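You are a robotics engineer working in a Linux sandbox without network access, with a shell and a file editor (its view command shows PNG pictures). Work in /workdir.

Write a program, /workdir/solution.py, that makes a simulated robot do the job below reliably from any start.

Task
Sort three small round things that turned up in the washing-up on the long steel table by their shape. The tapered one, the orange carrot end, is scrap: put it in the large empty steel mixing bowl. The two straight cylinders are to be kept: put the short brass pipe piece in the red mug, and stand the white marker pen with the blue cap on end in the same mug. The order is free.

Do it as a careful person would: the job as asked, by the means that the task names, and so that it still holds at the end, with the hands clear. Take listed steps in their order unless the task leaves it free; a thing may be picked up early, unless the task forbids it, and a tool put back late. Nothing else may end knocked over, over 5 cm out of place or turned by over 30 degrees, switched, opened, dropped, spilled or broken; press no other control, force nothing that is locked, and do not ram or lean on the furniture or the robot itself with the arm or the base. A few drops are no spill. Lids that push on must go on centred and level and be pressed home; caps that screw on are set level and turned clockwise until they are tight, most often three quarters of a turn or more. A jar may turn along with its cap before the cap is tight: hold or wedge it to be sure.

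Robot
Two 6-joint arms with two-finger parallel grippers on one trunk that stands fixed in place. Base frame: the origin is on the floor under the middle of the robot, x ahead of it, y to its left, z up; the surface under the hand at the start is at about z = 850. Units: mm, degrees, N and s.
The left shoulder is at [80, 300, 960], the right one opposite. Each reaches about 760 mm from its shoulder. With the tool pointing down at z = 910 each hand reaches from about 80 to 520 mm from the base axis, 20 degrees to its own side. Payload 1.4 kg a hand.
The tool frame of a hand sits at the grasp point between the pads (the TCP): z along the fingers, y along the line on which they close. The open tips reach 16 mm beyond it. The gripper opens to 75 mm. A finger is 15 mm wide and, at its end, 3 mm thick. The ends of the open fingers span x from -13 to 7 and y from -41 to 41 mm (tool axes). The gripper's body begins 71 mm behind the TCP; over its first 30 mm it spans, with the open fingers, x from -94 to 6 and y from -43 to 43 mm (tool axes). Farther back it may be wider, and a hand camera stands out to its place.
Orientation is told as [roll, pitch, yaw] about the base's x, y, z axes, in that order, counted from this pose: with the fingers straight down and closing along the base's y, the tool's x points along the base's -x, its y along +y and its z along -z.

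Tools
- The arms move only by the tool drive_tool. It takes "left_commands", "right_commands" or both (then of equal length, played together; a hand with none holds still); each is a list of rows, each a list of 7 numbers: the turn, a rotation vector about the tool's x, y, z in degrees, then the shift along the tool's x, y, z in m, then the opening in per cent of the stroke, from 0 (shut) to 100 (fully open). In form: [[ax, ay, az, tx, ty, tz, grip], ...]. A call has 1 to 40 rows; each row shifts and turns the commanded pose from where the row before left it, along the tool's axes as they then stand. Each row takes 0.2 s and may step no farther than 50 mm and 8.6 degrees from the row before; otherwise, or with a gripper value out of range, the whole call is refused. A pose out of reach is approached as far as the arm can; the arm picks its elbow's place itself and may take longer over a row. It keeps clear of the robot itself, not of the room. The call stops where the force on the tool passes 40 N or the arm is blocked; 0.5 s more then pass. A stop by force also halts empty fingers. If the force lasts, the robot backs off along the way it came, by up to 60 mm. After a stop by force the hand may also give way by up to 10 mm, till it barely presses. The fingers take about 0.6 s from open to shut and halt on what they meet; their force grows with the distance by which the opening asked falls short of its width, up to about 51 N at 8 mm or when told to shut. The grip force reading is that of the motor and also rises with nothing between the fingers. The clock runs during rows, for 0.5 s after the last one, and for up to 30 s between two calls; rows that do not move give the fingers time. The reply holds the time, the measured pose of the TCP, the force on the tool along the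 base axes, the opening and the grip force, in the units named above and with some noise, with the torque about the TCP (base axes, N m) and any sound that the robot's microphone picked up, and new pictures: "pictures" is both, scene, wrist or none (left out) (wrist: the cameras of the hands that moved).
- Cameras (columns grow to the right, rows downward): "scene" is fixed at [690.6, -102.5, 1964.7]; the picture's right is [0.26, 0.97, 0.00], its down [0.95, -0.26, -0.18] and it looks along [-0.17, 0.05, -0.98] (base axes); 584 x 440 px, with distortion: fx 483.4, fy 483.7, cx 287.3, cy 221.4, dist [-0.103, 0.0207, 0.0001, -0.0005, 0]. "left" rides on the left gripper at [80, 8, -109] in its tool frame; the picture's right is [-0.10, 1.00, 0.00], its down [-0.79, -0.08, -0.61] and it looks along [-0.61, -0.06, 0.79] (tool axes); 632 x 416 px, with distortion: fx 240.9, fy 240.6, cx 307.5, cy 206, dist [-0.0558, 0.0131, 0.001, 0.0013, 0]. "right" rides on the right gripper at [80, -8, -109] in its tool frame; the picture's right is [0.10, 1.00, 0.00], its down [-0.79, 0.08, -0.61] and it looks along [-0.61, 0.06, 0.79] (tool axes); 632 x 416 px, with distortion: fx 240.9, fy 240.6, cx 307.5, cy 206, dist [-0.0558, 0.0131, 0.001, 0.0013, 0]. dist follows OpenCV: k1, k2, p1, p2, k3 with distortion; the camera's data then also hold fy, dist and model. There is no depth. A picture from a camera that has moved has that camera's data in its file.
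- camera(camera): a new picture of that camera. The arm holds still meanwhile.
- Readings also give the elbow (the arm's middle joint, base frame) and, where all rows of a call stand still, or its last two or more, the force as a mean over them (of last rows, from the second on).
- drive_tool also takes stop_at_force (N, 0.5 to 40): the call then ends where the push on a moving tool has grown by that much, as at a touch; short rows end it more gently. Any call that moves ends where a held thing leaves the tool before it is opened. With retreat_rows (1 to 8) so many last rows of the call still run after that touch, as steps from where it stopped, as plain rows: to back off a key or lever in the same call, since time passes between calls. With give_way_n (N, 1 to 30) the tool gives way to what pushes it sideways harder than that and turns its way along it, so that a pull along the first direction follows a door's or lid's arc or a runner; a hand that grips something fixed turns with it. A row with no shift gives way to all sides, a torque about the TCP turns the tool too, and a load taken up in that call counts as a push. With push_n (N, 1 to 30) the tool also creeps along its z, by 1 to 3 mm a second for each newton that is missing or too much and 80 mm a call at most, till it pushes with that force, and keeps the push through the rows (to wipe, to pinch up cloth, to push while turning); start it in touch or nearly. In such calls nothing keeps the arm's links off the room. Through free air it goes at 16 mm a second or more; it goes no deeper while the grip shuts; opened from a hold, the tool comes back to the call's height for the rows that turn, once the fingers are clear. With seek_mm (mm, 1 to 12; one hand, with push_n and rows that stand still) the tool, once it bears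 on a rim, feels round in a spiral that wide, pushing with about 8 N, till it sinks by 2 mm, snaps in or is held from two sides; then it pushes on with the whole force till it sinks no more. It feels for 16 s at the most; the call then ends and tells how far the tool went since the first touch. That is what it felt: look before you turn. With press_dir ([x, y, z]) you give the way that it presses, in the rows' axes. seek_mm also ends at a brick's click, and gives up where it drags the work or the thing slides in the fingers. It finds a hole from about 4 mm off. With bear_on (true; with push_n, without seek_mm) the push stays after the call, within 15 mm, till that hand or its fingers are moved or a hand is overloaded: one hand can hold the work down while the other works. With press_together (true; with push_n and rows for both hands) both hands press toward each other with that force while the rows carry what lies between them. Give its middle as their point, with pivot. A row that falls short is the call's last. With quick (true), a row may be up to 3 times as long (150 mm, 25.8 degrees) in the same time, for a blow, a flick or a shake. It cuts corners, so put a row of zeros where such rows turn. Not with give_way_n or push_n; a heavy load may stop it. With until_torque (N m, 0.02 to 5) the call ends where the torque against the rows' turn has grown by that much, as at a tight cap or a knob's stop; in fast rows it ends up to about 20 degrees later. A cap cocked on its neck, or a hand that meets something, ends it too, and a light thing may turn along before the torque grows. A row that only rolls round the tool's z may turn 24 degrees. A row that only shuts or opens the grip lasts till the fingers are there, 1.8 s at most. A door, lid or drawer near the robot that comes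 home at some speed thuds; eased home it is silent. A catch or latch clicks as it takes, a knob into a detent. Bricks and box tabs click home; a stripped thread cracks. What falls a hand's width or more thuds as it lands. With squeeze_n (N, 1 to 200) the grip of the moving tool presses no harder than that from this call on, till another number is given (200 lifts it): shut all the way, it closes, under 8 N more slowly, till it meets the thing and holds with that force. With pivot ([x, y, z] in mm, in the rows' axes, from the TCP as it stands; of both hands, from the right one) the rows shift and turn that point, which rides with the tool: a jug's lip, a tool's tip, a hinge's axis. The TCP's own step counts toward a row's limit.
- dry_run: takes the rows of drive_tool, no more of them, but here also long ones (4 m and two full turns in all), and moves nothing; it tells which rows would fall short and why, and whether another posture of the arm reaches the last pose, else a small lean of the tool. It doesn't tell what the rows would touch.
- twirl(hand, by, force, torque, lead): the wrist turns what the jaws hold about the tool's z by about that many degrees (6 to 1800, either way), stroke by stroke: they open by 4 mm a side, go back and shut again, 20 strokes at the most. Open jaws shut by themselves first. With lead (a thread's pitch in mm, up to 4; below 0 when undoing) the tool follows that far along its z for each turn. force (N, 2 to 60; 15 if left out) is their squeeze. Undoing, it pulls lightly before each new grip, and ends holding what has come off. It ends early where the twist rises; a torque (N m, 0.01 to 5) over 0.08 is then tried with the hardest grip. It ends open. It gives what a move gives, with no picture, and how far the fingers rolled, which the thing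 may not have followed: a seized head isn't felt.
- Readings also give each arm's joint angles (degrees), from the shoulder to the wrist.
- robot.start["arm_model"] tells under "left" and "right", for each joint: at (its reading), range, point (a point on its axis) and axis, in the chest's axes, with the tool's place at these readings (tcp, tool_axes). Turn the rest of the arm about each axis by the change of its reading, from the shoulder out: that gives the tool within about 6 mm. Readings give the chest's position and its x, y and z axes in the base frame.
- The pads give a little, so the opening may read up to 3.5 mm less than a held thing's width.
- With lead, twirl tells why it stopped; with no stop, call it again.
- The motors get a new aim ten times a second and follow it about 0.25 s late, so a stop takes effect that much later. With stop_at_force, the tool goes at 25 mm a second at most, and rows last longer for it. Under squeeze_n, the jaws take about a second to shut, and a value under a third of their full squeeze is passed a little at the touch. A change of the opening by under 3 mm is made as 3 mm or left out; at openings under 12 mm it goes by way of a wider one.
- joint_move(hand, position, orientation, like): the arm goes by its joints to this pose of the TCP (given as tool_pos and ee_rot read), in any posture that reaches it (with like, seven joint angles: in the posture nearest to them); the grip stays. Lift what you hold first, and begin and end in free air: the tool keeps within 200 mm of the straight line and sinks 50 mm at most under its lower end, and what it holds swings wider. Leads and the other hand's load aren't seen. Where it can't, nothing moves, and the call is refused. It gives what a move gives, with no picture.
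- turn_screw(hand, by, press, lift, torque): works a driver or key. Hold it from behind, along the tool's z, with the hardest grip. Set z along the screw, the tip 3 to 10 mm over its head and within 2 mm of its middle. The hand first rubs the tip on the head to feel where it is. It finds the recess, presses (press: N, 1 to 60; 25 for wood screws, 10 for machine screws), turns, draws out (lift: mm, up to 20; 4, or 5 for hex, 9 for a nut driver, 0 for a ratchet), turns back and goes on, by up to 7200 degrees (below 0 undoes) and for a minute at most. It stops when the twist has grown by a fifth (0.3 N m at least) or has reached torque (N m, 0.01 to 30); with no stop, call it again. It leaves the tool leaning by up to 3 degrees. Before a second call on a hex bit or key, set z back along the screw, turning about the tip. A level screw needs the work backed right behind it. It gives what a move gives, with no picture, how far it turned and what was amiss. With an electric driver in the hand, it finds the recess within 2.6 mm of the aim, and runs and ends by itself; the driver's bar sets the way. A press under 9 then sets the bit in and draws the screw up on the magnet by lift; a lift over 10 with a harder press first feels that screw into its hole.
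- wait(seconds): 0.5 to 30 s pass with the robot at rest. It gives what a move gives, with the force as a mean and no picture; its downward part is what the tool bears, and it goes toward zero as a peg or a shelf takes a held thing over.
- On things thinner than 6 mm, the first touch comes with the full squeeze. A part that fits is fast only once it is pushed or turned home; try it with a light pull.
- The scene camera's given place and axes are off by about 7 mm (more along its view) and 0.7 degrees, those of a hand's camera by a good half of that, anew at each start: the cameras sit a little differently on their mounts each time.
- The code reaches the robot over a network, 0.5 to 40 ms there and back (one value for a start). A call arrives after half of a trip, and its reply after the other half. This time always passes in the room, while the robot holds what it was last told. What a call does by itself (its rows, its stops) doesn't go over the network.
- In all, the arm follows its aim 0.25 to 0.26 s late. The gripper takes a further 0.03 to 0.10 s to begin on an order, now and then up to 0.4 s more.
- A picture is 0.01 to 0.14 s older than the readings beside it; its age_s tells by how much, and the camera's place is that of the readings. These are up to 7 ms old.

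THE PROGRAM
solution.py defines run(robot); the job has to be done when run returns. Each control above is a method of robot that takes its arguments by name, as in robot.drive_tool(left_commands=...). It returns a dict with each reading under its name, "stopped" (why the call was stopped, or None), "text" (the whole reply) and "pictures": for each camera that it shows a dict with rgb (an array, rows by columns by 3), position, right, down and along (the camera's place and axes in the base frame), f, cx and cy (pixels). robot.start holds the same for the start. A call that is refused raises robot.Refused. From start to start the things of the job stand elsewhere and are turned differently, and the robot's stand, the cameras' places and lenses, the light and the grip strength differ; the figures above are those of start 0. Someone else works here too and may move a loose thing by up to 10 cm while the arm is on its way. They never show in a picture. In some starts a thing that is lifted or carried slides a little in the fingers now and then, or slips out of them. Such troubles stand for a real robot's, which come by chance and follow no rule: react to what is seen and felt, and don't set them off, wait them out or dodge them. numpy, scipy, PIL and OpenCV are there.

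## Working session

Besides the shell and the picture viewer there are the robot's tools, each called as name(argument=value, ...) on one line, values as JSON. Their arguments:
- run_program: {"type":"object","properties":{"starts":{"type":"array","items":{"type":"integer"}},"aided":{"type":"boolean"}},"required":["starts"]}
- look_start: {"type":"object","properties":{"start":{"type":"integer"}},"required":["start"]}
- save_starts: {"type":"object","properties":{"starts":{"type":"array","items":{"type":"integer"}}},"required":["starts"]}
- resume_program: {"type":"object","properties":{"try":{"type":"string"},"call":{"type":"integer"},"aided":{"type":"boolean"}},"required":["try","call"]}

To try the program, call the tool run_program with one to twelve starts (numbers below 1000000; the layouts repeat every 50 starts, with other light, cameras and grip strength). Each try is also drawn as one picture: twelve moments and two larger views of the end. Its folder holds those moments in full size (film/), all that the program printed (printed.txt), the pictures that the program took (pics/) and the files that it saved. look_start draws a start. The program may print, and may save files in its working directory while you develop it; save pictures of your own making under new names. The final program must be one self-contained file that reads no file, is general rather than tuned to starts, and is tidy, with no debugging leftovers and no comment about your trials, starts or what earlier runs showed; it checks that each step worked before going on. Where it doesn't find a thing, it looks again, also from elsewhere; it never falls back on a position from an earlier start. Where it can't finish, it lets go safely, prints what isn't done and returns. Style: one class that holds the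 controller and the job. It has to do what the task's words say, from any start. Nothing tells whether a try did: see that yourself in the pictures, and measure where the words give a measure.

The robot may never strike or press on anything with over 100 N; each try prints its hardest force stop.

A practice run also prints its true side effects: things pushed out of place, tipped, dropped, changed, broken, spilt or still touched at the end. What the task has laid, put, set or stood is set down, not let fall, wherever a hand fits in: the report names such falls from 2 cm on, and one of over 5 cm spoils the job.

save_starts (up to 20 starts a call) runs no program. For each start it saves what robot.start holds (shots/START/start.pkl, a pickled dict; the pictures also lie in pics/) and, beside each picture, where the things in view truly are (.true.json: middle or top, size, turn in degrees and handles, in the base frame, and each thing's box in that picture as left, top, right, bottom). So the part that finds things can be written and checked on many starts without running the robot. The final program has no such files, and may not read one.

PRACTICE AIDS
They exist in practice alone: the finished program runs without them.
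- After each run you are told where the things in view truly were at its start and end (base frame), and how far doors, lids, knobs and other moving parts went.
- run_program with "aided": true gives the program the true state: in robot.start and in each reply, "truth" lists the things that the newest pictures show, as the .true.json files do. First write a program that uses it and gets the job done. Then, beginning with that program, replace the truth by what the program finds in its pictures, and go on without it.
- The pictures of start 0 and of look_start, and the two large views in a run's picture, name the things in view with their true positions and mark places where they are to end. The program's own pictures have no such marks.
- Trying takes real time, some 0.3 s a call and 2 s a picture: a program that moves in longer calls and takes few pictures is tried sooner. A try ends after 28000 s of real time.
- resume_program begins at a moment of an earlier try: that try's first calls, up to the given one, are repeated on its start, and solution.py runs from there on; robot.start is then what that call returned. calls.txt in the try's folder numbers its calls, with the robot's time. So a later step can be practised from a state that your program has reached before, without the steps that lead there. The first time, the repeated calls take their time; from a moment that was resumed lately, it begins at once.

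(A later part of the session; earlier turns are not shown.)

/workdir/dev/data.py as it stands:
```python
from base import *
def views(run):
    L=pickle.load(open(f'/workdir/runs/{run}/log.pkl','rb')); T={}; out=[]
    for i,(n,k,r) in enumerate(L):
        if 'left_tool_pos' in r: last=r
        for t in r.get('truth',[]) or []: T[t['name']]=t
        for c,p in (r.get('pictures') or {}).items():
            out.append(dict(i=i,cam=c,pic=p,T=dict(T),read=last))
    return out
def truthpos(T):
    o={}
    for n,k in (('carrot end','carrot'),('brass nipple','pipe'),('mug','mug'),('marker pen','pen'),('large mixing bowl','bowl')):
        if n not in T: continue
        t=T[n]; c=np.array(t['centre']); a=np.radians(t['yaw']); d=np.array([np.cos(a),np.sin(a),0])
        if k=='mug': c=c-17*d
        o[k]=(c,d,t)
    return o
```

```bash
cd /workdir; cut -c1-200 runs/037_start157/out.txt | sed -n 60,219p
```

```text
[101] t=232 look right gone=[] unsure=[] mug[-0.6 -3.8] pen[-0.  -4.7] pipe[ 2.  -2.4] (0.8s)
    settle tol=2.5 n=2 bias=[-0.2  0.8  0. ] miss=[-0.5  0.8  0. ] rot=[0.  0.  0.1]
[106] t=237 look right gone=[] unsure=[] mug[-0.5 -3.8] pen[-0.1 -4.6] pipe[ 2.  -2.2] (0.9s)
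    settle tol=1.5 n=0 bias=[-0.2  0.8  0. ] miss=[-0.5  0.1  0.1] rot=[ 0.2 -0.   0. ]
  -> True
[107] opening right 0 -> 21.8 f=41.8
[111] t=244 look right gone=[] unsure=[] mug[-0.5 -4.3] pen[ 0.6 -4.9] | held c=[13.1 -0.2 16.5] ax=[-80.9  -0.1 -58.8] op=21.8 err=[ 1.1 -3.1  0.1] true=[541.  82. 892.] (0.5s)
[111] APPROACH right mug-> sc=-8.1 p=[638.3 -37.3 928.5] az=24 tilt=48 way=[-14.6  -6.5  68.2] q=[25. 56. 43. 33. -1. -2.] op=None yaw=0.0 stroke=None
    route right n=56 clear=[22. 27. 34. 42. 44. 54. 34. 43. 60. 56. 36. 26.] (0.5s)
[115] t=259 look right gone=[] unsure=[] mug[-0.1 -4.7] pen[ 1.1 -5.1] | held c=[13.1  0.1 16.3] ax=[-80.9  -0.3 -58.8] op=21.8 err=[ 0.2 -5.1 -0.4] true=[628. -37. 978.] (0.7s)
[119] t=263 look right gone=[] unsure=[] mug[ 0.3 -4.6] pen[ 1.3 -5. ] | held c=[13.2 -0.6 16.1] ax=[-80.9   0.  -58.8] op=21.8 err=[ 0.5 -5.  -0.3] true=[635. -35. 934.] (2.7s)
    settle tol=2.0 n=0 bias=[2.5 0.8 4.4] miss=[-0.3  0.7 -0.8] rot=[0.  0.2 0.2]
  -> True
[123] opening right 29 -> 28.6 f=0.0
    route right n=59 clear=[ 34.  39.  47.  51.  60.  84. 100. 107.  81.  47.  38.  60.] (0.4s)
[131] t=290 look scene gone=[] unsure=[] carrot[ 0.3 -4.2] mug[ 0.2 -4.1] pen[ 1.2 -4.7] (0.2s)
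    mug masses {} true [ -5.5  -3.1 -25. ]
[131] t=290 look scene gone=[] unsure=[] carrot[ 0.3 -4.3] mug[ 0.3 -3.7] pen[ 1.1 -4.7] (0.5s)
[131] PLAN (4.7s)
[132] opening left 42 -> 41.9 f=0.0
[132] APPROACH left pen->[492.8 -50.  -67.5   0. ] sc=41.0 p=[534.8 184.2 869.8] az=-18 tilt=24 way=[-17.1   5.4  62.5] q=[-14.  36.  82.  35.   0.   4.] op=42.2 yaw=0.0 stroke=None
    route left n=37 clear=[ 60.  63.  52.  59.  79. 105. 133. 154. 139. 121.  91.  65.  49.] (0.3s)
[135] t=307 look left gone=[] unsure=[] pen[ 0.6 -4.2] (0.6s)
[138] t=310 look left gone=[] unsure=[] pen[ 0.4 -4.5] (0.6s)
[141] t=314 look left gone=[] unsure=[] pen[ 0.2 -5.3] (0.6s)
    settle tol=1.5 n=1 bias=[ 1.9 -0.2  2.1] miss=[1.2 0.7 0.2] rot=[-0.2  0.1 -0.2]
  -> True
[143] opening left 0 -> 16.7 f=26.1
[148] t=323 look left gone=[] unsure=[] | held c=[-48.8  -0.8  32.3] ax=[-91.4  -0.7  40.6] op=16.7 err=[ 4.8 -6.   2.2] true=[568. 177. 922.] (0.2s)
[148] APPROACH left None-> sc=16.0 p=[475.8   4.8 874.3] az=-72 tilt=22 way=[ 0.  0. 70.] q=[-35.  46.  64.  50. -11.  35.] op=None yaw=0.0 stroke=None
    route left n=32 clear=[67. 72. 77. 67. 55. 44. 37. 33. 32. 34. 47.] (0.4s)
[151] t=332 look left gone=[] unsure=[] mug[-0.4 -4. ] | held c=[-48.8  -0.8  32.3] ax=[-91.4  -0.7  40.6] op=16.7 err=[-1.  -8.8  0.1] true=[494. -41. 932.] (2.2s)
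[155] t=338 look left gone=[] unsure=[] mug[-0.3 -3.9] | held c=[-48.8  -0.8  32.3] ax=[-91.4  -0.7  40.6] op=16.7 err=[-1.2 -9.7  1.5] true=[493. -40. 890.] (2.2s)
  -> True
[159] opening left 33 -> 32.8 f=0.0
    route left n=58 clear=[ 62.  79. 103. 123. 151. 169. 191. 197. 152. 104.  65.  61.] (0.4s)
[167] t=365 look scene gone=[] unsure=[] carrot[-0.3 -4.8] mug[-0.2 -3.9] pen[-2.1 -4.1] (0.2s)
    mug masses {} true [ -5.5  -3.1 -25. ]
[167] t=365 look scene gone=[] unsure=[] carrot[-0.3 -4.8] mug[-0.2 -3.9] pen[-2.1 -4.1] (0.5s)
[167] PLAN (0.6s)
[168] opening right 66 -> 66.8 f=0.0
[168] APPROACH right pen->mug sc=15.8 p=[477.3  -4.2 869.6] az=79 tilt=18 way=[ -3.9 -19.7  61.8] q=[ 35.  57.  44.  67.  12. -45.] op=66.2 yaw=0.0 stroke=None
    route right n=66 clear=[ 69.  56.  46.  54.  87. 122. 107.  85.  80.  60.  64.] (0.4s)
[172] t=384 look right gone=[] unsure=[] mug[ 0.3 -3.8] pen[-2.5 -4. ] (0.7s)
[175] t=387 look right gone=[] unsure=[] pen[-2.8 -3.7] (0.7s)
[178] t=390 look right gone=[] unsure=[] pen[-2.8 -3.6] (0.8s)
    settle tol=1.5 n=2 bias=[-1.7 -0.2 -1.1] miss=[ 1.6  0.7 -0.1] rot=[ 0.4 -0.4 -0. ]
  -> True
[181] opening right 0 -> 16.9 f=25.5
[185] t=400 look right gone=[] unsure=[] mug[ 0.9 -4.7] | held c=[42.4  0.9 -3.6] ax=[ 95.1   1.  -30.9] op=16.9 err=[-1.8 -2.8 -0.8] true=[469. -68. 905.] (0.4s)
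[186] opening left 75 -> 75.1 f=0.1
    route left n=46 clear=[ 67.  69.  44.  58.  75.  96. 120. 138. 153. 156. 136. 112.] (0.3s)
[189] t=413 look left gone=[] unsure=[] mug[ 0.8 -4.7] | held c=[42.4  0.9 -3.6] ax=[ 95.1   1.  -30.9] op=16.7 err=[-2.4 -2.9 -1. ] true=[470. -68. 906.] (0.4s)
[189] APPROACH right mug-> sc=13.2 p=[638.  -54.9 963.5] az=6 tilt=88 way=[ 20.2  14.7 105. ] q=[ 29.  41.  96. -44. -24.  -1.] op=None yaw=0.0 stroke=None
    route right n=54 clear=[17. 22. 26. 30. 33. 34. 34. 37. 38. 30. 28.] (0.6s)
[193] t=428 look right gone=[] unsure=[] | held c=[42.6  0.5 -4.7] ax=[ 95.    0.8 -31.1] op=16.7 err=[-0.9 -2.3 -2.1] true=[ 654.  -38. 1030.] (0.3s)
[194] t=428 look left gone=[] unsure=[] mug[ 1.  -4.7] | held c=[42.6  0.5 -4.7] ax=[ 95.    0.8 -31.1] op=16.7 err=[-0.9 -2.3 -2.1] true=[ 654.  -38. 1030.] (0.3s)
    SIDE c=[40.8  0.5 -4.8] ax=[ 94.8   0.8 -31.9] foot=[ -0.4  -0.6 110.4] relerr=[-1.9  2.3 -0.2] (0.0s)
[197] t=431 look right gone=[] unsure=[] | held c=[42.8  0.4 -4.9] ax=[ 94.8   0.6 -31.7] op=16.7 err=[-0.6 -3.6 -2.3] true=[644. -43. 996.] (0.3s)
[198] t=431 look left gone=[] unsure=[] mug[ 1.  -4.7] | held c=[42.8  0.4 -4.9] ax=[ 94.8   0.6 -31.7] op=16.7 err=[-0.6 -3.6 -2.3] true=[644. -43. 996.] (0.3s)
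    SIDE c=[41.3  0.4 -5. ] ax=[ 94.7   0.6 -32.2] foot=[-10.9  -7.1  76. ] relerr=[-1.6  1.  -0.9] (0.0s)
[201] t=435 look right gone=[] unsure=[] | held c=[43.1  0.4 -5.7] ax=[ 94.7   0.5 -32.2] op=16.7 err=[-2.4 -2.4 -3. ] true=[635. -50. 975.] (0.3s)
[202] t=435 look left gone=[] unsure=[] mug[ 1.  -4.6] | held c=[43.1  0.4 -5.7] ax=[ 94.7   0.5 -32.2] op=16.7 err=[-2.4 -2.4 -3. ] true=[635. -50. 975.] (0.3s)
    SIDE c=[42.7  0.4 -5.8] ax=[ 94.7   0.5 -32.1] foot=[-21.5 -12.9  53.2] relerr=[-3.5  2.2 -2.6] (0.0s)
Setback: the right hand is held up
[213] opening left 75 -> 75.1 f=0.1
[214] t=449 look left gone=[] unsure=[] mug[ 0.8 -4.5] | held c=[42.7  0.4 -5.8] ax=[ 94.7   0.5 -32.1] op=16.7 err=[-2.8 -0.3 -3. ] true=[ 656.  -40. 1029.] (0.4s)
[215] t=449 look scene gone=[] unsure=[] carrot[-0.7 -5. ] | held c=[42.7  0.4 -5.8] ax=[ 94.7   0.5 -32.1] op=16.7 err=[-2.8 -0.4 -3. ] true=[ 656.  -40. 1029.] (0.2s)
[216] opening left 75 -> 75.1 f=0.0
    route left n=6 clear=[117. 124. 132. 139. 145. 150.] (0.1s)
[218] t=453 look left gone=[] unsure=[] mug[ 1.  -4.4] | held c=[42.7  0.4 -5.8] ax=[ 94.7   0.5 -32.1] op=16.7 err=[-2.6 -1.1 -2.8] true=[ 656.  -39. 1029.] (0.4s)
[218] APPROACH right mug-> sc=-4.3 p=[654.5 -25.6 963.5] az=84 tilt=88 way=[-20.2  14.7 105. ] q=[ 12.  70.  39. -12.  71.  -9.] op=None yaw=0.0 stroke=None
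    route right n=61 clear=[27. 59. 55. 74. 66. 57. 50. 40. 30. 26. 17.] (0.6s)
[222] t=469 look right gone=[] unsure=[] | held c=[42.9  0.1 -5.5] ax=[ 94.8   0.2 -32. ] op=16.7 err=[-2.7 -6.2 -3.3] true=[ 637.  -11. 1031.] (0.3s)
[223] t=469 look left gone=[] unsure=[] mug[ 1.  -4.3] | held c=[42.9  0.1 -5.5] ax=[ 94.8   0.2 -32. ] op=16.7 err=[-2.7 -6.2 -3.3] true=[ 637.  -11. 1031.] (0.3s)
    SIDE c=[39.4 -0.1 -1. ] ax=[ 94.5   0.2 -32.7] foot=[  2.4   5.2 112. ] relerr=[-2.9  2.8  0. ] (0.0s)
Setback: the right hand is held up
[230] opening left 75 -> 75.1 f=0.1
    route left n=18 clear=[170. 171. 172. 173. 174. 175. 177. 178. 178. 179. 180. 181. 182. 184. 185. 185. 183. 180.] (0.2s)
[232] t=482 look left gone=[] unsure=[] mug[ 0.9 -4.7] | held c=[39.4 -0.1 -1. ] ax=[ 94.5   0.2 -32.7] op=16.7 err=[-1.6 -3.1 -0. ] true=[ 634.  -19. 1022.] (0.4s)
[233] t=482 look scene gone=[] unsure=[] carrot[ 0.8 -3.4] mug[-0.4 -4.2] | held c=[39.4 -0.1 -1. ] ax=[ 94.5   0.2 -32.7] op=16.7 err=[-1.8 -3.1 -0. ] true=[ 634.  -19. 1022.] (0.3s)
[234] opening left 75 -> 75.1 f=0.0
    route left n=12 clear=[182. 182. 181. 178. 175. 172. 169. 166. 163. 160. 157. 155.] (0.1s)
[236] t=488 look left gone=[] unsure=[] mug[-0.3 -4.2] | held c=[39.4 -0.1 -1. ] ax=[ 94.5   0.2 -32.7] op=16.7 err=[-1.9 -2.   0.1] true=[ 634.  -20. 1022.] (0.4s)
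Setback: no place for the pen
[237] opening left 75 -> 75.1 f=0.1
[238] t=489 look left gone=[] unsure=[] mug[-0.3 -4.2] | held c=[39.4 -0.1 -1. ] ax=[ 94.5   0.2 -32.7] op=16.7 err=[-1.8 -2.   0.2] true=[ 634.  -20. 1022.] (0.4s)
[239] t=489 look scene gone=[] unsure=[] carrot[ 0.5 -3.8] mug[-0.8 -4.2] | held c=[39.4 -0.1 -1. ] ax=[ 94.5   0.2 -32.7] op=16.7 err=[-1.9 -2.1  0.2] true=[ 634.  -20. 1022.] (0.3s)
[240] opening left 75 -> 75.1 f=0.0
    route left n=24 clear=[159. 166. 174. 182. 189. 191. 194. 197. 200. 201. 200. 199.] (0.2s)
[242] t=497 look left gone=[] unsure=[] mug[-0.8 -4.3] | held c=[39.4 -0.1 -1. ] ax=[ 94.5   0.2 -32.7] op=16.7 err=[-2.  -2.4  0.2] true=[ 634.  -20. 1022.] (0.4s)
Setback: no place for the pen
[243] opening left 75 -> 75.1 f=0.0
    route left n=17 clear=[199. 199. 199. 199. 199. 199. 199. 199. 199. 199. 199. 199. 199. 199. 199. 198. 193.] (0.1s)
[245] t=502 look left gone=[] unsure=[] mug[-0.7 -4.2] | held c=[39.4 -0.1 -1. ] ax=[ 94.5   0.2 -32.7] op=16.7 err=[-1.9 -1.5 -0.5] true=[ 634.  -21. 1023.] (0.4s)
[246] t=502 look scene gone=[] unsure=[] carrot[ 0.1 -4.2] mug[-1.1 -4.2] | held c=[39.4 -0.1 -1. ] ax=[ 94.5   0.2 -32.7] op=16.7 err=[-1.9 -1.5 -0.5] true=[ 634.  -21. 1023.] (0.3s)
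[247] opening left 75 -> 75.1 f=0.0
    route left n=20 clear=[193. 194. 195. 197. 199. 190. 181. 173. 164. 155.] (0.2s)
[249] t=510 look left gone=[] unsure=[] mug[-1.4 -4.3] | held c=[39.4 -0.1 -1. ] ax=[ 94.5   0.2 -32.7] op=16.7 err=[-1.9 -2.3  0.2] true=[ 634.  -21. 1020.] (0.4s)
Setback: no place for the pen
[250] opening left 75 -> 75.1 f=0.0
[251] t=511 look left gone=[] unsure=[] mug[-1.4 -4.4] | held c=[39.4 -0.1 -1. ] ax=[ 94.5   0.2 -32.7] op=16.7 err=[-1.9 -2.3  0.2] true=[ 634.  -21. 1020.] (0.4s)
[252] t=511 look scene gone=[] unsure=[] carrot[-0.1 -4.5] mug[-1.5 -4.4] | held c=[39.4 -0.1 -1. ] ax=[ 94.5   0.2 -32.7] op=16.7 err=[-1.9 -2.3  0.2] true=[ 634.  -21. 1020.] (0.3s)
[253] opening left 75 -> 75.1 f=0.0
[254] t=513 look left gone=[] unsure=[] mug[-1.5 -4.4] | held c=[39.4 -0.1 -1. ] ax=[ 94.5   0.2 -32.7] op=16.7 err=[-1.9 -2.4  0.2] true=[ 634.  -21. 1020.] (0.4s)
Setback: no place for the pen
[255] opening left 75 -> 75.1 f=0.0
    route left n=6 clear=[154. 158. 160. 163. 167. 171.] (0.1s)
[257] t=516 look left gone=[] unsure=[] mug[-1.4 -4.4] | held c=[39.4 -0.1 -1. ] ax=[ 94.5   0.2 -32.7] op=16.7 err=[-1.8 -2.5  0.2] true=[ 634.  -21. 1020.] (0.4s)
[258] t=516 look scene gone=[] unsure=[] carrot[-0.3 -4.6] mug[-1.5 -4.4] | held c=[39.4 -0.1 -1. ] ax=[ 94.5   0.2 -32.7] op=16.7 err=[-1.8 -2.5  0.2] true=[ 634.  -21. 1020.] (0.3s)
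[259] opening left 75 -> 75.1 f=0.0
    route left n=8 clear=[169. 167. 165. 162. 160. 158. 157. 156.] (0.1s)
[261] t=521 look left gone=[] unsure=[] mug[-1.5 -4.5] | held c=[39.4 -0.1 -1. ] ax=[ 94.5   0.2 -32.7] op=16.7 err=[-1.8 -2.6  0.2] true=[ 634.  -21. 1020.] (0.4s)
[261] APPROACH right None-> sc=11.4 p=[510.2 -18.4 880.7] az=60 tilt=24 way=[ -7.3 -12.6  68.5] q=[ 31.  55.  47.  58.  11. -30.] op=None yaw=0.0 stroke=None
    route right n=51 clear=[ 6. 10. 14. 17. 20. 24. 32. 43. 40. 32. 34.] (0.6s)
[265] t=535 look right gone=[] unsure=[] mug[-1.5 -4. ] | held c=[42.   0.4 -2.3] ax=[ 94.5  -0.5 -32.7] op=16.7 err=[-2.4 -0.4 -2.8] true=[487. -68. 933.] (0.4s)
    settle tol=2.5 n=3 bias=[3.4 1.2 1.8] miss=[-2.  -1.4 -1. ] rot=[-0.3  0.9 -0. ]
[271] t=540 look right gone=[] unsure=[] mug[-1.4 -4.3] | held c=[42.1  0.4 -2.5] ax=[ 94.5  -0.5 -32.7] op=16.7 err=[-2.5 -0.9 -1.3] true=[489. -55. 894.] (0.4s)
  -> True
[275] opening right 33 -> 32.8 f=0.0
    route left n=42 clear=[100. 119. 151. 155. 138. 113.  87.  66.  51.  62.  67.] (0.3s)
    route right n=66 clear=[ 36.  59.  40.  52.  81. 120. 121.  82.  44.  47.  58.] (0.5s)
[286] t=578 look scene gone=[] unsure=[] carrot[-0.4 -4.9] mug[-1.4 -4.3] pen[-3.1 -1.9] (0.2s)
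    mug masses {'pipe': array([9.7, 7.1])} true [ -2.4  -1.8 -25. ]
[286] t=578 look scene gone=[] unsure=[] carrot[-0.5 -5. ] mug[-1.4 -4.3] pen[-3.1 -1.9] (0.4s)
[286] PLAN (0.3s)
[287] opening left 66 -> 66.1 f=0.1
[287] APPROACH left pen->mug sc=14.2 p=[514.3  -7.  866.7] az=82 tilt=-36 way=[ 3.6 26.4 59.3] q=[ -22.   55.   63.   50.  -32. -106.] op=66.2 yaw=0.0 stroke=None
    route left n=67 clear=[ 62.  61.  62.  56.  86. 122. 131. 112. 101.  86.  49.  13.] (0.4s)
[291] t=597 look left gone=[] unsure=[] mug[-1.3 -4.2] pen[-3.2 -2.3] (0.6s)
[294] t=600 look left gone=[] unsure=[] mug[-1.1 -4.5] pen[-3.2 -2.4] (0.6s)
[297] t=604 look left gone=[] unsure=[] pen[-3.3 -2.3] (0.6s)
    settle tol=1.5 n=0 bias=[ 0.  -0.2 -1.3] miss=[ 0.4 -0.2 -0.1] rot=[ 0.1 -0.2 -0.2]
  -> True
[298] opening left 0 -> 17.1 f=26.0
[302] t=611 look left gone=[] unsure=[] mug[-0.7 -3.7] | held c=[38.7 -0.8 35.7] ax=[81.  -1.  58.6] op=16.9 err=[-2.  -2.4  1.6] true=[539. -36. 896.] (0.4s)
[303] opening right 75 -> 75.1 f=0.0
    route right n=39 clear=[67. 61. 54. 59. 56. 44. 42. 45. 55. 61. 77. 90. 85.] (0.3s)
[305] t=622 look right gone=[] unsure=[] mug[-1.  -3.4] | held c=[38.7 -0.8 35.7] ax=[81.  -1.  58.6] op=16.9 err=[-1.7 -1.9  1.6] true=[539. -36. 896.] (0.4s)
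[305] APPROACH left mug-> sc=20.2 p=[604.4 -46.2 973.3] az=-42 tilt=64 way=[  5.2  24.5 105. ] q=[-31.  41.  72.   1.  -8.   5.] op=None yaw=0.0 stroke=None
    route left n=66 clear=[11. 16. 20. 24. 36. 53. 57. 67. 76. 55. 32.] (0.6s)
[309] t=639 look left gone=[] unsure=[] | held c=[38.9 -0.5 36.8] ax=[80.8 -0.6 58.8] op=16.9 err=[ 2.  -0.9  1.1] true=[ 620.  -30. 1028.] (0.3s)
[310] t=639 look right gone=[] unsure=[] mug[-1.1 -3.3] | held c=[38.9 -0.5 36.8] ax=[80.8 -0.6 58.8] op=16.9 err=[ 2.  -0.9  1.1] true=[ 620.  -30. 1028.] (0.3s)
    SIDE c=[41.9 -0.5 36.4] ax=[82.1 -0.7 57.2] foot=[ -0.2   3.4 104. ] relerr=[ 1.9  3.5 -1.3] (0.0s)
[313] t=642 look left gone=[] unsure=[] | held c=[38.1 -0.3 34.3] ax=[82.  -0.9 57.2] op=16.9 err=[-0.2 -0.3  2.5] true=[ 619.  -44. 1002.] (0.3s)
[314] t=642 look right gone=[] unsure=[] mug[-1.1 -3.3] | held c=[38.1 -0.3 34.3] ax=[82.  -0.9 57.2] op=16.9 err=[-0.2 -0.3  2.5] true=[ 619.  -44. 1002.] (0.2s)
    SIDE c=[40.4 -0.4 35.5] ax=[82.1 -0.9 57. ] foot=[ -2.3 -11.1  79.2] relerr=[ 0.9  2.9 -0.1] (1.9s)
    settle tol=2.5 n=2 bias=[-2.5 -6.7  5.7] miss=[ 1.5  3.1 -0.4] rot=[ 0.3 -0.   0.6]
[319] t=649 look left gone=[] unsure=[] mug[-0.1 -3.4] | held c=[39.9 -0.3 35.7] ax=[82.1 -0.9 57.1] op=16.9 err=[-0.6 -0.6 -1.6] true=[618. -52. 974.] (0.5s)
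[320] t=649 look right gone=[] unsure=[] mug[-0.1 -3.5] | held c=[39.9 -0.3 35.7] ax=[82.1 -0.9 57.1] op=16.9 err=[-0.6 -0.7 -1.6] true=[618. -52. 974.] (0.2s)
    SIDE c=[40.7 -0.4 38.1] ax=[81.9 -1.  57.4] foot=[ -2.3 -19.1  47.9] relerr=[ 0.9  1.6 -3.4] (0.0s)
  -> True
[325] t=655 look right gone=[] unsure=[] mug[-0.7 -2.8] | held c=[40.7 -0.4 38.1] ax=[81.9 -1.  57.4] op=16.9 err=[ 0.5 -2.9 -2.3] true=[618. -57. 931.] (0.3s)
    SIDE c=[41.3 -0.4 37.3] ax=[82.3 -1.  56.9] foot=[ -2.4 -19.    5.9] relerr=[ 0.4  0.5 -2.5] (1.7s)
[326] opening left 33 -> 32.9 f=0.0
    route left n=36 clear=[ 45.  73. 109. 126. 130. 140. 155. 160. 123.  91.  64.  59.] (0.3s)
    route right n=39 clear=[88. 85. 84. 68. 58. 52. 47. 38. 51. 64. 53. 56. 62.] (0.3s)
[336] t=684 look scene gone=[] unsure=[] carrot[-0.4 -5.1] (0.1s)
    mug masses {'pipe': array([19.1, 26.4]), 'pen': array([0., 0.])} true [ -3.9   8.1 -25. ]
[336] t=684 look scene gone=[] unsure=[] carrot[-0.4 -5.1] (0.1s)
```

```bash
cd /workdir; for s in 49 81; do echo "=== $s"; awk '/APPROACH .* pen->mug/{f=1} f' runs/037_start$s/out.txt | grep -E "APPROACH|SIDE|Setback|settle|->|masses|opening .* -> [0-3]" | cut -c1-170; done
```

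```text
=== 49
[124] APPROACH left pen->mug sc=-0.4 p=[576.4 233.8 867.8] az=-250 tilt=-24 way=[-6.2 16.9 62.5] q=[   4.   54.   59.   64.  -23. -107.] op=66.2 yaw=0.0 stroke=None
    settle tol=1.5 n=1 bias=[-0.5 -0.5 -2.7] miss=[0.1 1.3 1.7] rot=[-0.2 -0.2  0.1]
  -> True
[138] opening left 0 -> 22.6 f=26.3
[144] opening right 75 -> 74.8 f=0.1
[147] APPROACH left mug-> sc=5.0 p=[625.1  14.7 980.9] az=-6 tilt=68 way=[-14.7 -20.2 105. ] q=[-32.  44.  68.   6.  25.  -9.] op=None yaw=0.0 stroke=None
    SIDE c=[50.1 -2.1 41.7] ax=[-90.3  -0.2 -42.9] foot=[10.6 -1.7 98.5] relerr=[-5.5 -8.2  0.8] (0.0s)
    SIDE c=[49.5 -2.5 35.5] ax=[-90.5  -1.2 -42.6] foot=[ 1.3 10.4 76.3] relerr=[-2.4 -4.5 -0.3] (0.0s)
    settle tol=2.5 n=2 bias=[3.3 6.1 0.9] miss=[-1.4 -3.  -0.2] rot=[-0.4  0.1 -0.5]
    SIDE c=[49.8 -2.1 33.7] ax=[-90.4  -1.  -42.6] foot=[13.8 17.9 51.6] relerr=[-1.4 -1.5 -1.1] (1.8s)
Setback: the left hand is held up
[173] opening right 75 -> 74.8 f=0.0
[177] opening right 75 -> 74.8 f=0.0
[179] APPROACH left mug-> sc=18.9 p=[608.3 -21.5 981.6] az=-36 tilt=68 way=[  2.6  24.9 105. ] q=[-29.  42.  72.   3.  -6.   4.] op=None yaw=0.0 stroke=None
    SIDE c=[51.4 -2.5 32.2] ax=[-94.1   0.1 -33.9] foot=[ -8.7   3.1 101.8] relerr=[-6.5 -6.9 -0.7] (0.0s)
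    SIDE c=[51.2 -2.4 31.5] ax=[-94.2  -0.1 -33.5] foot=[ -0.1 -10.4  75.9] relerr=[-4.3 -4.7 -0.7] (0.0s)
    SIDE c=[50.4 -2.1 30.2] ax=[-94.2   0.1 -33.5] foot=[ -2.7 -23.6  52. ] relerr=[-6.4 -5.9  0.4] (2.0s)
Setback: the left hand is held up
[202] opening right 75 -> 74.8 f=0.0
[206] opening right 75 -> 74.8 f=0.1
[207] APPROACH left mug-> sc=20.7 p=[612.9  22.3 980.9] az=-42 tilt=68 way=[  7.7 -23.8 105. ] q=[-23.  40.  76.   2. -17.   9.] op=None yaw=0.0 stroke=None
    SIDE c=[50.7 -2.3 35.1] ax=[-96.2   0.6 -27.4] foot=[ -0.8  -0.1 101.3] relerr=[ -7.3 -10.2   1.4] (0.0s)
    SIDE c=[50.1 -3.3 29.4] ax=[-96.5   0.4 -26.3] foot=[-9.2 15.2 76.3] relerr=[-4.1 -6.3  0.3] (0.0s)
    settle tol=2.5 n=3 bias=[ 0.7  6.5 -7.9] miss=[-1.1 -1.8  2.8] rot=[-0.7 -0.5 -0.3]
    SIDE c=[51.1 -2.3 26.1] ax=[-96.6   0.1 -25.9] foot=[-7.8 22.2 56.3] relerr=[-1.9 -1.5 -0.5] (0.0s)
  -> True
    SIDE c=[50.9 -2.3 25.1] ax=[-96.3   0.1 -27. ] foot=[-7.4 25.3  1.2] relerr=[-1.7  2.2 -0.7] (1.8s)
[228] opening left 38 -> 38.3 f=0.0
    mug masses {'pipe': array([-5.,  2.]), 'pen': array([0., 0.])} true [ -4.6  -2.8 -19. ]
=== 81
[169] APPROACH left pen->mug sc=15.7 p=[501.4 329.2 868.6] az=-96 tilt=-12 way=[-1.  -9.  64.4] q=[-7. 40. 79. 61. 13. 90.] op=42.2 yaw=0.0 stroke=None
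    settle tol=1.5 n=1 bias=[ 0.1 -0.1  0.2] miss=[-0.4 -0.9 -0.2] rot=[-0.1  0.  -0. ]
  -> True
[182] opening left 0 -> 16.8 f=28.7
[187] opening right 75 -> 74.9 f=0.0
[190] APPROACH left mug-> sc=8.1 p=[581.  132.6 970.3] az=-6 tilt=76 way=[ 22.8  10.2 105. ] q=[-22.  21. 114. -32.  16.  -4.] op=None yaw=0.0 stroke=None
    SIDE c=[38.6 -0.7 17.6] ax=[97.8 -0.5 20.9] foot=[  1.5   0.4 108.5] relerr=[-1.1  4.5 -3. ] (0.0s)
    SIDE c=[40.8 -0.8 18.8] ax=[97.7 -0.6 21.2] foot=[-10.6  -4.7  71.7] relerr=[-1.5  2.2 -6.8] (2.1s)
    SIDE c=[40.8 -0.7 19.4] ax=[97.7 -0.5 21.3] foot=[-20.4  -9.8  53.1] relerr=[-1.4  0.4 -9.4] (2.0s)
  -> True
    SIDE c=[30.3 -0.7 17.8] ax=[97.5 -0.5 22.2] foot=[-18.4 -11.7  16.3] relerr=[-1.6  0.  -0.2] (1.9s)
Setback: the pen doesn't reach the mug's floor
[216] opening right 75 -> 74.9 f=0.1
[219] opening right 75 -> 74.9 f=0.0
[220] APPROACH left mug-> sc=19.1 p=[615.1 140.4 955.7] az=-6 tilt=80 way=[-24.9   2.6 105. ] q=[-20.  29. 110. -40.  14.  -3.] op=None yaw=0.0 stroke=None
    SIDE c=[37.  -0.3 20.7] ax=[97.5 -0.2 22. ] foot=[ 2.3  1.8 96.8] relerr=[ 0.7  3.3 -4.8] (2.0s)
  -> False
[224] APPROACH left mug-> sc=20.2 p=[612.7 152.1 962.8] az=-12 tilt=80 way=[-23.8  -7.7 105. ] q=[-16.  26. 112. -40.   5.  -1.] op=None yaw=0.0 stroke=None
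    SIDE c=[37.  -0.7 19.9] ax=[97.8  0.1 20.8] foot=[ -1.9  -1.9 104.5] relerr=[ 0.4  2.7 -5. ] (0.0s)
    SIDE c=[38.1 -0.7 20.1] ax=[97.7  0.3 21.4] foot=[13.1  3.7 75.2] relerr=[ 0.8  1.9 -6.4] (0.0s)
    SIDE c=[41.1 -0.8 20.8] ax=[97.7  0.5 21.5] foot=[23.1  6.1 48.8] relerr=[ 1.1  2.4 -9.8] (0.0s)
Setback: the left hand is held up
[246] opening right 75 -> 74.9 f=0.1
[250] opening right 75 -> 74.9 f=0.1
[252] APPROACH left mug-> sc=22.2 p=[578.3 149.3 967.6] az=30 tilt=76 way=[ 21.7 -12.5 105. ] q=[-30.  30.  97. -12.  58. -23.] op=None yaw=0.0 stroke=None
    SIDE c=[42.6 -0.8 22.8] ax=[97.8  0.3 21. ] foot=[-1.1  1.8 99.7] relerr=[ 1.3  3.3 -3.9] (0.0s)
    SIDE c=[43.  -0.7 23.3] ax=[97.7  0.  21.5] foot=[-10.3   6.9  75.3] relerr=[ 1.4  3.6 -5.3] (1.8s)
    SIDE c=[43.6 -0.7 23.8] ax=[97.6 -0.2 21.6] foot=[-17.9  10.3  52.8] relerr=[ 1.4  3.8 -7.7] (1.8s)
Setback: the left hand is held up
[276] opening right 75 -> 74.9 f=0.1
[280] opening right 75 -> 74.9 f=0.0
[282] APPROACH left mug-> sc=23.0 p=[601.  128.1 972.1] az=12 tilt=64 way=[ 18.6  16.7 105. ] q=[-26.  30.  88.   3.  34. -19.] op=None yaw=0.0 stroke=None
    SIDE c=[41.7 -0.6 20.5] ax=[98.6 -0.3 16.6] foot=[ -5.1  -3.4 107.1] relerr=[-1.2  3.5 -2.1] (0.0s)
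    SIDE c=[41.3 -0.7 19.7] ax=[98.6 -0.1 16.5] foot=[-10.6  -9.7  78.1] relerr=[-2.4  2.2 -1.1] (0.0s)
    SIDE c=[45.9 -0.7 16.3] ax=[98.9 -0.1 14.7] foot=[-20.  -18.1  54.3] relerr=[-3.3  1.2 -1.1] (1.9s)
  -> True
    SIDE c=[45.7 -0.7 17.3] ax=[98.8 -0.1 15.5] foot=[-15.5 -15.5   3.2] relerr=[-1.3  2.7 -3.1] (1.7s)
[300] opening left 33 -> 32.8 f=0.0
    mug masses {'pipe': array([8., 5.]), 'pen': array([0., 0.])} true [  7.4   5.  -19. ]
```

```bash
cd /workdir/dev; cat debug.py; cat tplan.py | head -80; sed -n 1,110p p1.py
```

```text
# ==== debug wrapper
import pickle, time, traceback, builtins
_out = []
def print(*a): _out.append(' '.join(map(str, a)))
np.set_printoptions(precision=1, suppress=True, linewidth=200)
_T = {}; _log = []
def _truth():
    o = {}
    for n, k in (('carrot end', 'carrot'), ('brass nipple', 'pipe'), ('mug', 'mug'), ('marker pen', 'pen')):
        if n in _T:
            t = _T[n]; c = np.array(t['centre'], float)
            o[k] = c - 17 * heading(float(t['yaw'])) if k == 'mug' else c
    return o
class _Rb:
    def __init__(s, r): s.r = r; s.start = r.start if 'scene' in (r.start.get('pictures') or {}) else dict(r.start, **{k: v for k, v in r.camera(camera='scene').items() if k in ('pictures', 'truth')}); s.Refused = r.Refused; s.n = 0; s.note('start', {}, s.start)
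    def note(s, name, k, r):
        _log.append((name, k, r))
        if r.get('pictures'): _T.clear()
        for t in r.get('truth') or []: _T[t['name']] = t
    def __getattr__(s, name):
        def f(**k):
            r = getattr(s.r, name)(**k); s.n += 1; s.note(name, k, r); return r
        return f
def _wrap(name, after):
    old = getattr(Sorter, name)
    def f(self, *a, **k):
        t = time.process_time(); n0 = self.robot.n
        if name == 'look':
            pre = pickle.dumps({key: v for key, v in self.__dict__.items() if key not in ('robot', 'scene', 'reading')})
        r = old(self, *a, **k)
        if name == 'look': _log.append(('look', dict(pre=pre, eye=a[0], wanted=list(a[1]) if len(a) > 1 else []), {}))
        after(self, r, a, k, time.process_time() - t, self.robot.n - n0); return r
    setattr(Sorter, name, f)
def _look(S, r, a, k, dt, n):
    T = _truth(); s = f"[{S.robot.n}] t={S.reading['time']:.0f} look {a[0]} gone={sorted(r[1])} unsure={sorted(r[2])}"
    for m in sorted(r[0]): s += f" {m}{'' if S.pitch[m] or m=='pen' else '(LYING)'}" + (f"{(S.pose(m)[0]-T[m])[:2]}" if m in T else f"@{S.pose(m)[0][:2]}")
    if S.held:
        m = S.held['name']; s += f" | held c={S.held['centre']} ax={100*S.held['axis']} op={S.opening(S.held['hand'])}" + (f" err={S.held_pose()[0]-T[m]} true={T[m]}" if m in T else '')
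    print(s + f" ({dt:.1f}s)")
def _desc(S, p):
    if not p: return 'None'
    z = p['axes'][:, 2]; y = p['axes'][:, 1]
    return f"{p['hand']} {p['anchor']}->{np.array(p['goal']) if 'goal' in p else ''} sc={p['score']:.1f} p={p['position']} az={bearing(y)-90:.0f} tilt={np.degrees(np.arctan2(z@heading(bearing(y)-90),-z[2])):.0f} way={p['way']} q={S.joints_for(p['hand'],p['position'],p['axes']).round()} op={p.get('opening')} yaw={p['hold'][1][1] if 'hold' in p else 0:.1f} stroke={p.get('stroke')}"
_wrap('look', _look)
def _mh(S, r, a, k, dt, n):
    T = _truth(); m = S.held['name']
    if a[0] == S.held['hand']: return
    c, ax = S.held_pose(); ax = ax * np.sign(ax[2])
    print(f"    SIDE c={S.held['centre']} ax={100*S.held['axis']} foot={c-66.5*ax-S.pose('mug')[0]+[0,0,39]}" + (f" relerr={c-S.pose('mug')[0]-T[m]+T['mug']}" if m in T and 'mug' in T else '') + f" ({dt:.1f}s)")
_wrap('measure_hold', _mh)
_wrap('next_plan', lambda S, r, a, k, dt, n: print(f"[{S.robot.n}] PLAN ({dt:.1f}s)"))
_wrap('look_into_mug', lambda S, r, a, k, dt, n: print('    mug masses', r, 'true', (_truth()['pipe']-_truth()['mug']) if {'pipe','mug'} <= set(_truth()) else ''))
_wrap('settle', lambda S, r, a, k, dt, n: (n>1 or a[3]<2.1) and print(f"    settle tol={a[3]} n={n} bias={S.bias[a[0]][:3]} miss={S.true_pose(a[0])[0]-a[1]} rot={turn_between(a[2],S.true_pose(a[0])[1])}"))
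_wrap('plan_route', lambda S, r, a, k, dt, n: print(f"    route {a[0]} n={len(r)} clear={S.clearance(a[0], r, hand_model(S.opening(a[0])), S.load(a[0]))[::max(1,len(r)//10)].round()} ({dt:.1f}s)"))
_wrap('calibrate_mount', lambda S, r, a, k, dt, n: print('mount', a[0], S.mount[a[0]]['position'] - CAMERA_IN_TOOL[a[0]]))
_wrap('set_opening', lambda S, r, a, k, dt, n: print(f"[{S.robot.n}] opening {a[0]} {a[1]:.0f} -> {S.opening(a[0])} f={S.reading[a[0]+'_gripper_force']}"))
_old_approach = Sorter.approach
def _approach(S, plan):
    print(f"[{S.robot.n}] APPROACH", _desc(S, plan)); r = _old_approach(S, plan); print('  ->', r); return r
Sorter.approach = _approach
_run = run
def run(robot):
    try: _run(_Rb(robot))
    except Exception:
        print(traceback.format_exc()); builtins.print('EXC', traceback.format_exc()[-300:])
    builtins.print([l for l in _out if l.startswith('Setback') or l.startswith('Not')])
    open('out.txt', 'w').write('\n'.join(_out) + '\n'); pickle.dump(_log, open('log.pkl', 'wb'))
import pickle,json,os,time,sys,numpy as np
exec(open('main.py').read())
from data import truthpos
np.set_printoptions(precision=0,suppress=True,linewidth=200)
class Rb: pass
def desc(S,p):
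    if not p: return 'None'
    z = p['axes'][:, 2]; y = p['axes'][:, 1]
    return f"{p['hand'][0]} sc={p['score']:.0f} az={bearing(y)-90:.0f} t={np.degrees(np.arctan2(z@heading(bearing(y)-90),-z[2])):.0f}"+(f" R{np.degrees(np.arcsin(y[2])):.0f}" if abs(y[2])>.02 else '')
def setup(s):
    st=pickle.load(open(f'../shots/{s}/start.pkl','rb')); rb=Rb(); rb.start=st; S=Sorter(rb)
    T=truthpos({t['name']:t for c in ('scene','left') for t in json.load(open(f'../shots/{s}/pics/000_{c}.true.json'))['things']})
    S.bowl=T['bowl'][0][:2]; S.front=S.bowl[0]-108; S.handle=T['mug'][2]['yaw']
    for n in SHAPES: S.place_anew(n,np.r_[T[n][0][:2],T[n][2]['yaw']],0 if n=='pen' else 90)
    S.reading=dict(S.reading)
    def go(hand,q):
        p,a=forward(hand,q); S.reading[hand+'_tool_pos']=p; S.reading[hand+'_ee_rot']=Rotation.from_matrix(a@TOOL_DOWN).as_euler('xyz',degrees=True)
    S.travel=go; S.look=lambda *a:None; S.set_opening=lambda *a:None
    S.parkall=lambda:[go(h,PARKED*[SIDE[h],1,1,1,1,1]) for h in HANDS]; S.parkall()
    return S
def sim(S):
    line=''
    for _ in range(9):
        if all(S.is_done(n) for n in GOALS): break
        t0=time.time()
        try: p=S.next_plan()
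        except RuntimeError: line+=' FAIL '+str([n for n in GOALS if not S.is_done(n)]); break
        n=p['anchor']
        if n=='mug':
            line+=f" | DRAG {desc(S,p)} {p['stroke']} {time.time()-t0:.0f}s"; S.mug_home=S.pose('mug')[0] if S.mug_home is None else S.mug_home; S.state[SLOTS[n][:2]]+=p['stroke'][:2]; continue
        if 'stroke' in p:
            line+=f" | PUSH {n} {desc(S,p)} {p['stroke']} {time.time()-t0:.0f}s"; pl=S.state[SLOTS[n]].copy(); pl[:2]+=PUSH*unit(p['stroke'])[:2]; S.place_anew(n,pl,S.pitch[n]); continue
        if n=='pen' and p['goal']=='mug':
            S.travel(p['hand'],S.joints_for(p['hand'],p['position']+p['way'],p['axes'])); o=OTHER[p['hand']]; S.watch_mug(o); w=S.true_pose(o); line+=f" | W{w[0]} az={bearing(w[1][:,2]):.0f} m={joint_margins(S.joints(o)).min():.0f}"
        d=S.plan_set_down(p['hand'],n,*p['hold'],p['goal']); c=d['position']+d['axes']@p['hold'][0]; ax=d['axes']@p['hold'][1]
        line+=f" | {n}{'' if isinstance(p['goal'],str) else '>'+str(np.array(p['goal'][:3]))} {desc(S,p)} y{p['hold'][1][1]:.1f} / {desc(S,d)[2:]}"+(f" fall={c[2]-877:.0f}" if n=='pipe' else '')+f" {time.time()-t0:.0f}s"
        S.parkall()
        if p['goal']=='mug': S.in_mug[n]=(c-S.pose('mug')[0])[:2]; S.forget([n])
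        else: S.place_anew(n,np.r_[c[:2],bearing(ax)],90*np.round(ax[2]))
    return line
if __name__=='__main__':
  for s in (list(map(int,sys.argv[1:])) or sorted(map(int,os.listdir('../shots')))):
    print(s,sim(setup(s)),flush=True)
"""Put the carrot end in the mixing bowl, and the brass pipe piece and the marker pen in the red mug.

Things are found by matching their outlines in the pictures. One Kalman filter holds their
places together with the errors of the arms' readings and of the scene camera. Grasps, set-downs
and paths are chosen by testing a model of the hand against a model of the table's contents.
Units are mm and degrees, in the base frame unless said otherwise.
"""
from contextlib import suppress
from copy import copy
from functools import cache, partial

import cv2
import numpy as np
from scipy.spatial import ConvexHull
from scipy.spatial.transform import Rotation

ACROSS, UP = np.array([0.0, 1.0, 0.0]), np.array([0.0, 0.0, 1.0])
HANDS = ("left", "right")
SIDE = {"left": 1.0, "right": -1.0}
OTHER = {"left": "right", "right": "left"}

# Arm. Joints are counted alike for both arms: swing, shoulder, elbow, wrist pitch, yaw and roll.
UPPER_ARM, FOREARM, FOREARM_BEND, WRIST_LINK = 264.0, 252.2, 13.76, 74.0
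WRIST_IN_TOOL = np.array([-44.0, 0.0, -166.3])
TOOL_DOWN = np.diag([-1.0, 1.0, -1.0])
JOINT_LOW = np.array([-100.0, -70.0, 27.0, -82.0, -80.0, -111.0])
JOINT_HIGH = np.array([100.0, 105.0, 165.0, 83.0, 80.0, 111.0])
MID_POSTURE = np.array([-20.0, 35.0, 65.0, 45.0, 0.0, 0.0])
FRICTION_LAG = np.array([0.2, 0.65, 0.35, 0.35, 0.28, 0.25])
MOST_BIAS = np.array([10.0, 10.0, 14.0, 2.0, 2.0, 2.0])
PARKED = np.array([35.0, -24.0, 115.5, 13.5, 0.0, 0.0])
LINK_SPHERES = np.array([[2, 2, 0, 0], [0, 4, 0, 0], [0, 3, 1, 0], [0, 2, 2, 0], [0, 1, 3, 0], [0, 0, 4, 0],
                         [0, 0, 2, 2]]) / 4
LINK_RADIUS, STROKE = 40.0, 75.0

# Hand, in the tool frame; a finger's y counts from its gripping face.
FINGER_OUTLINE = np.array([[8.3, 18.0, -43.0], [7.9, 6.65, -15.0], [7.55, 2.0, 12.75], [5.6, 0.0, 14.4],
                           [-4.5, 0.0, 13.7], [-17.5, 0.0, -1.5], [-38.0, 1.1, -24.7]])
FINGER_FRONT = np.array([[7.5, 15.0], [9.0, -58.0]])
FINGER_BACK = np.array([[2.0, 16.0], [-4.5, 14.5], [-17.5, -1.0], [-42.0, -26.0], [-62.0, -39.0], [-90.0, -47.0]])
FINGER_THICKNESS = ([-63.0, -15.0, 13.0], [26.0, 6.7, 3.0])
PAD, FINGER_TIP = np.array([1.0, 0.0, 9.0]), np.array([2.0, 0.0, 15.0])
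HAND_MIDDLE, HAND_RADIUS = np.array([-10.0, 0.0, -90.0]), 125.0
CAMERA_IN_TOOL = {"left": np.array([80.0, 7.8, -110.8]), "right": np.array([80.0, -7.8, -110.8])}

# Room. The crates, with a parcel on top, stand a fixed way behind the table's front edge and left of the bowl.
TABLE, MUG_FLOOR, BOWL_FLOOR = 850.0, 857.0, 853.0
FREE_DEPTH, CRATE_TOP, PARCEL_TOP, CRATE_SPAN = 260.0, 1190.0, 1260.0, (120.0, 650.0)
MUG_WALL, HANDLE_OFFSET = np.array([[34.0, 850.0], [37.1, 940.0]]), 57.0
BOWL_WALL = np.array([[100.0, 850.0], [125.0, 858.0], [142.0, 875.0], [158.0, 905.0], [176.0, 960.0], [187.0, 964.0]])
RIM_EDGES = np.array([183.0, 193.0])

# Things, as parts turned about their axis: (colour, [(height, radius), ...]).
SHAPES = {
    "mug": [("red", [(-44.5, 35.4), (-41.2, 36.1), (45.3, 39.2), (47.0, 37.2)]), ("hole", [(45.6, 35.2)])],
    "pen": [("blue", [(19.0, 10.5), (58.1, 10.6)]), ("white", [(-65.7, 9.5), (17.1, 9.5)]),
            ("white", [(58.1, 8.4), (65.5, 7.8)])],
    "carrot": [("orange", [(-15.5, 14.4), (-9.4, 15.6), (-1.7, 15.9), (17.3, 13.6)])],
    "pipe": [("brass", [(-20.5, 10.4), (19.7, 10.6)]), ("brass", [(-3.6, 14.8), (2.5, 14.8)]),
             ("hole", [(19.4, 7.2)])],
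}
HALF_LENGTH = {"mug": 46.0, "pen": 66.5, "carrot": 17.0, "pipe": 20.0}
RADIUS = {"mug": 39.0, "pen": 11.0, "carrot": 16.5, "pipe": 15.0}
LYING_HEIGHT = {"pen": 10.0, "carrot": 15.5, "pipe": 13.5}
SQUEEZE = {"mug": 25.0, "pen": 30.0, "carrot": 12.0, "pipe": 45.0}
LEAST_WIDTH = {"pen": 13.0, "carrot": 22.0, "pipe": 15.0}
GOALS = {"pipe": "mug", "carrot": "bowl", "pen": "mug"}

# Plans. A clearance counts as enough from SAFE on and earns no more than ROOMY. A load is best
# carried over a LANE that far behind the table's front edge, where it could be picked up again.
SAFE, ROOMY, TRAVEL_CLEARANCE, LANE = 6.0, 18.0, 30.0, 110.0
AZIMUTHS, PUSH = np.arange(-150.0, 151.0, 6.0), 50.0
MOST_ROUNDS, MOST_SETBACKS = 36, 12

# Filter state. Per arm: joint offsets, joint scale errors, a shift in the base frame, a shift in
# the tool frame, and a passing shift and turn. Then the scene camera's shift and turn, and each
# thing's x, y and yaw.
ARM_SPREAD = np.array([1.0, 1.5, 1.5, 3.0, 3.0, 3.0] + [1.2] * 6 + [10.0] * 3 + [2.5] * 3 + [1.2] * 3 + [0.35] * 3)
SCENE_SPREAD = np.array([5.0, 5.0, 8.0, 0.5, 0.5, 0.5])
NEW_THING_SPREAD = np.array([15.0, 15.0, 12.0])
SLOTS = {"left": np.arange(24), "right": np.arange(24, 48), "scene": np.arange(48, 54),
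         **{name: np.arange(54 + 3 * i, 57 + 3 * i) for i, name in enumerate(SHAPES)}}
MATCHED = 0.3


# ---------------------------------------------------------------- geometry

def unit(v):
    return v / np.maximum(np.linalg.norm(v, axis=-1, keepdims=True), 1e-12)


def ramp(value, zero, one):
    return np.clip((value - zero) / (one - zero), 0.0, 1.0)


def turn(vector):
    return Rotation.from_rotvec(vector, degrees=True).as_matrix()


def turn_between(first, second):
    """Rotation vector, in the base frame, that takes the first axes to the second."""
    return Rotation.from_matrix(second @ np.swapaxes(first, -1, -2)).as_rotvec(degrees=True)


def heading(angle):
    angle = np.radians(angle)
    return np.stack([np.cos(angle), np.sin(angle), np.zeros_like(angle)], -1)


def bearing(v):
```

```bash
cd /workdir; for r in 033 034 035 036 037; do for d in runs/${r}_start*; do [ -f $d/printed.txt ] && echo "$d $(cat $d/printed.txt | tr '\n' ' ' | sed 's/Setback: //g' | cut -c1-230)"; done; done; cd dev; diff p3.v8 p3.py; diff p2.v8 p2.py; diff p1.v8 p1.py
```

```text
runs/033_start102 [] 
runs/033_start104 [] 
runs/033_start112 ['the pipe has moved'] 
runs/033_start123 [] 
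runs/033_start124 ['a move of the left arm ended early (stopped in row 4 (left hand): the held thing left the tool; the commanded pose is now the measured one)'] 
runs/033_start133 [] 
runs/033_start134 ['the pipe has moved'] 
runs/033_start137 [] 
runs/033_start172 [] 
runs/033_start184 [] 
runs/033_start200 [] 
runs/033_start81 ['the left hand is held up'] 
runs/034_start150 [] 
runs/034_start151 [] 
runs/034_start153 [] 
runs/034_start155 [] 
runs/034_start156 [] 
runs/034_start157 [] 
runs/034_start158 ['a move of the left arm ended early (stopped in row 18 (left hand): the held thing left the tool; the commanded pose is now the measured one)'] 
runs/034_start160 [] 
runs/034_start161 ['the pipe has moved'] 
runs/034_start163 [] 
runs/034_start164 ['a move of the left arm ended early (stopped in row 4 (left hand): the held thing left the tool; the commanded pose is now the measured one)'] 
runs/034_start166 [] 
runs/035_start40 the pipe has moved a move of the left arm ended early (stopped in row 4 (left hand): the held thing left the tool; the commanded pose is now the measured one) a move of the left arm ended early (stopped in row 20 (left hand): the 
runs/035_start41 
runs/035_start42 
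runs/035_start43 
runs/035_start44 
runs/035_start45 
runs/035_start46 
runs/035_start47 
runs/035_start48 
runs/035_start49 the pen doesn't get to its place 
runs/036_start49 ["the pen doesn't get to its place"] 
runs/037_start149 [] 
runs/037_start151 [] 
runs/037_start157 ['the pipe has moved', 'the right hand is held up', 'the right hand is held up', 'no place for the pen', 'no place for the pen', 'no place for the pen', 'no place for the pen'] 
runs/037_start166 [] 
runs/037_start167 [] 
runs/037_start49 ['the left hand is held up', 'the left hand is held up'] 
runs/037_start81 ["the pen doesn't reach the mug's floor", 'the left hand is held up', 'the left hand is held up'] 
runs/037_start99 [] 
81c81
<                         "axes": axes[index], "way": way, "via": 0.4 * way}
---
>                         "axes": axes[index], "way": way, "vias": [0.4 * way]}
144c144,145
<             plan.update(position=plan["position"] + to_wall, way=plan["way"] - to_wall, via=52.0 * UP)
---
>             way = plan["way"] - to_wall
>             plan.update(position=plan["position"] + to_wall, way=way, vias=[way * [0.5, 0.5, 0.72], 52.0 * UP])
533c534
<         if self.held and (self.held["name"], anchor) == ("pen", "mug") and self.watch_hold():
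---
>         if self.holds("pen") and anchor == "mug" and self.watch_hold():
548c549,552
<         """Go in to a planned pose in stages, looking on the way. False if the plan has to be made anew."""
---
>         """Go in to a planned pose in stages, looking on the way. False if the plan has to be made anew.
> 
>         Small changes only shift the pose. The hand stays above the mug with the pen, so it may shift farther sideways.
>         """
553,554c557,558
<         stages = [(plan["way"], 8.0), (plan["via"], 2.5)] + ([] if self.held else [(np.zeros(3), 2.5)])
<         for offset, tolerance in stages:
---
>         vias = plan["vias"] + ([] if self.held else [np.zeros(3)])
>         for offset, tolerance in [(plan["way"], 8.0)] + [(via, 2.5) for via in vias]:
559,561c563,567
<             changed = [name for name, shift in moved.items() if np.abs(shift).max() > 7]
<             if changed:
<                 far = [name for name in changed if np.abs(moved[name]).max() > 20]
---
>             sizes = {name: np.abs(shift).max() for name, shift in moved.items()}
>             if self.holds("pen") and anchor == "mug":
>                 sizes["pen"] = np.abs(moved["pen"] @ axes.T * [0.35, 0.35, 1.0]).max()
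>             if max(sizes.values()) > 7:
>                 far = [name for name, size in sizes.items() if size > 20]
574c580
<             self.lower(hand, position, axes, 2.0 if (self.held["name"], anchor) == ("pipe", "mug") else 6.0)
---
>             self.lower(hand, position, axes, 2.0 if self.holds("pipe") and anchor == "mug" else 6.0)
709c715
<         if self.held and self.held["name"] == "pen" and "pipe" in self.in_mug and "mug" in self.pitch:
---
>         if self.holds("pen") and "pipe" in self.in_mug and "mug" in self.pitch:
116a117,119
>     def holds(self, name):
>         return bool(self.held) and self.held["name"] == name
> 
129c132
<         holder = self.held["hand"] if self.held and self.held["name"] == name else None
---
>         holder = self.held["hand"] if self.holds(name) else None
```

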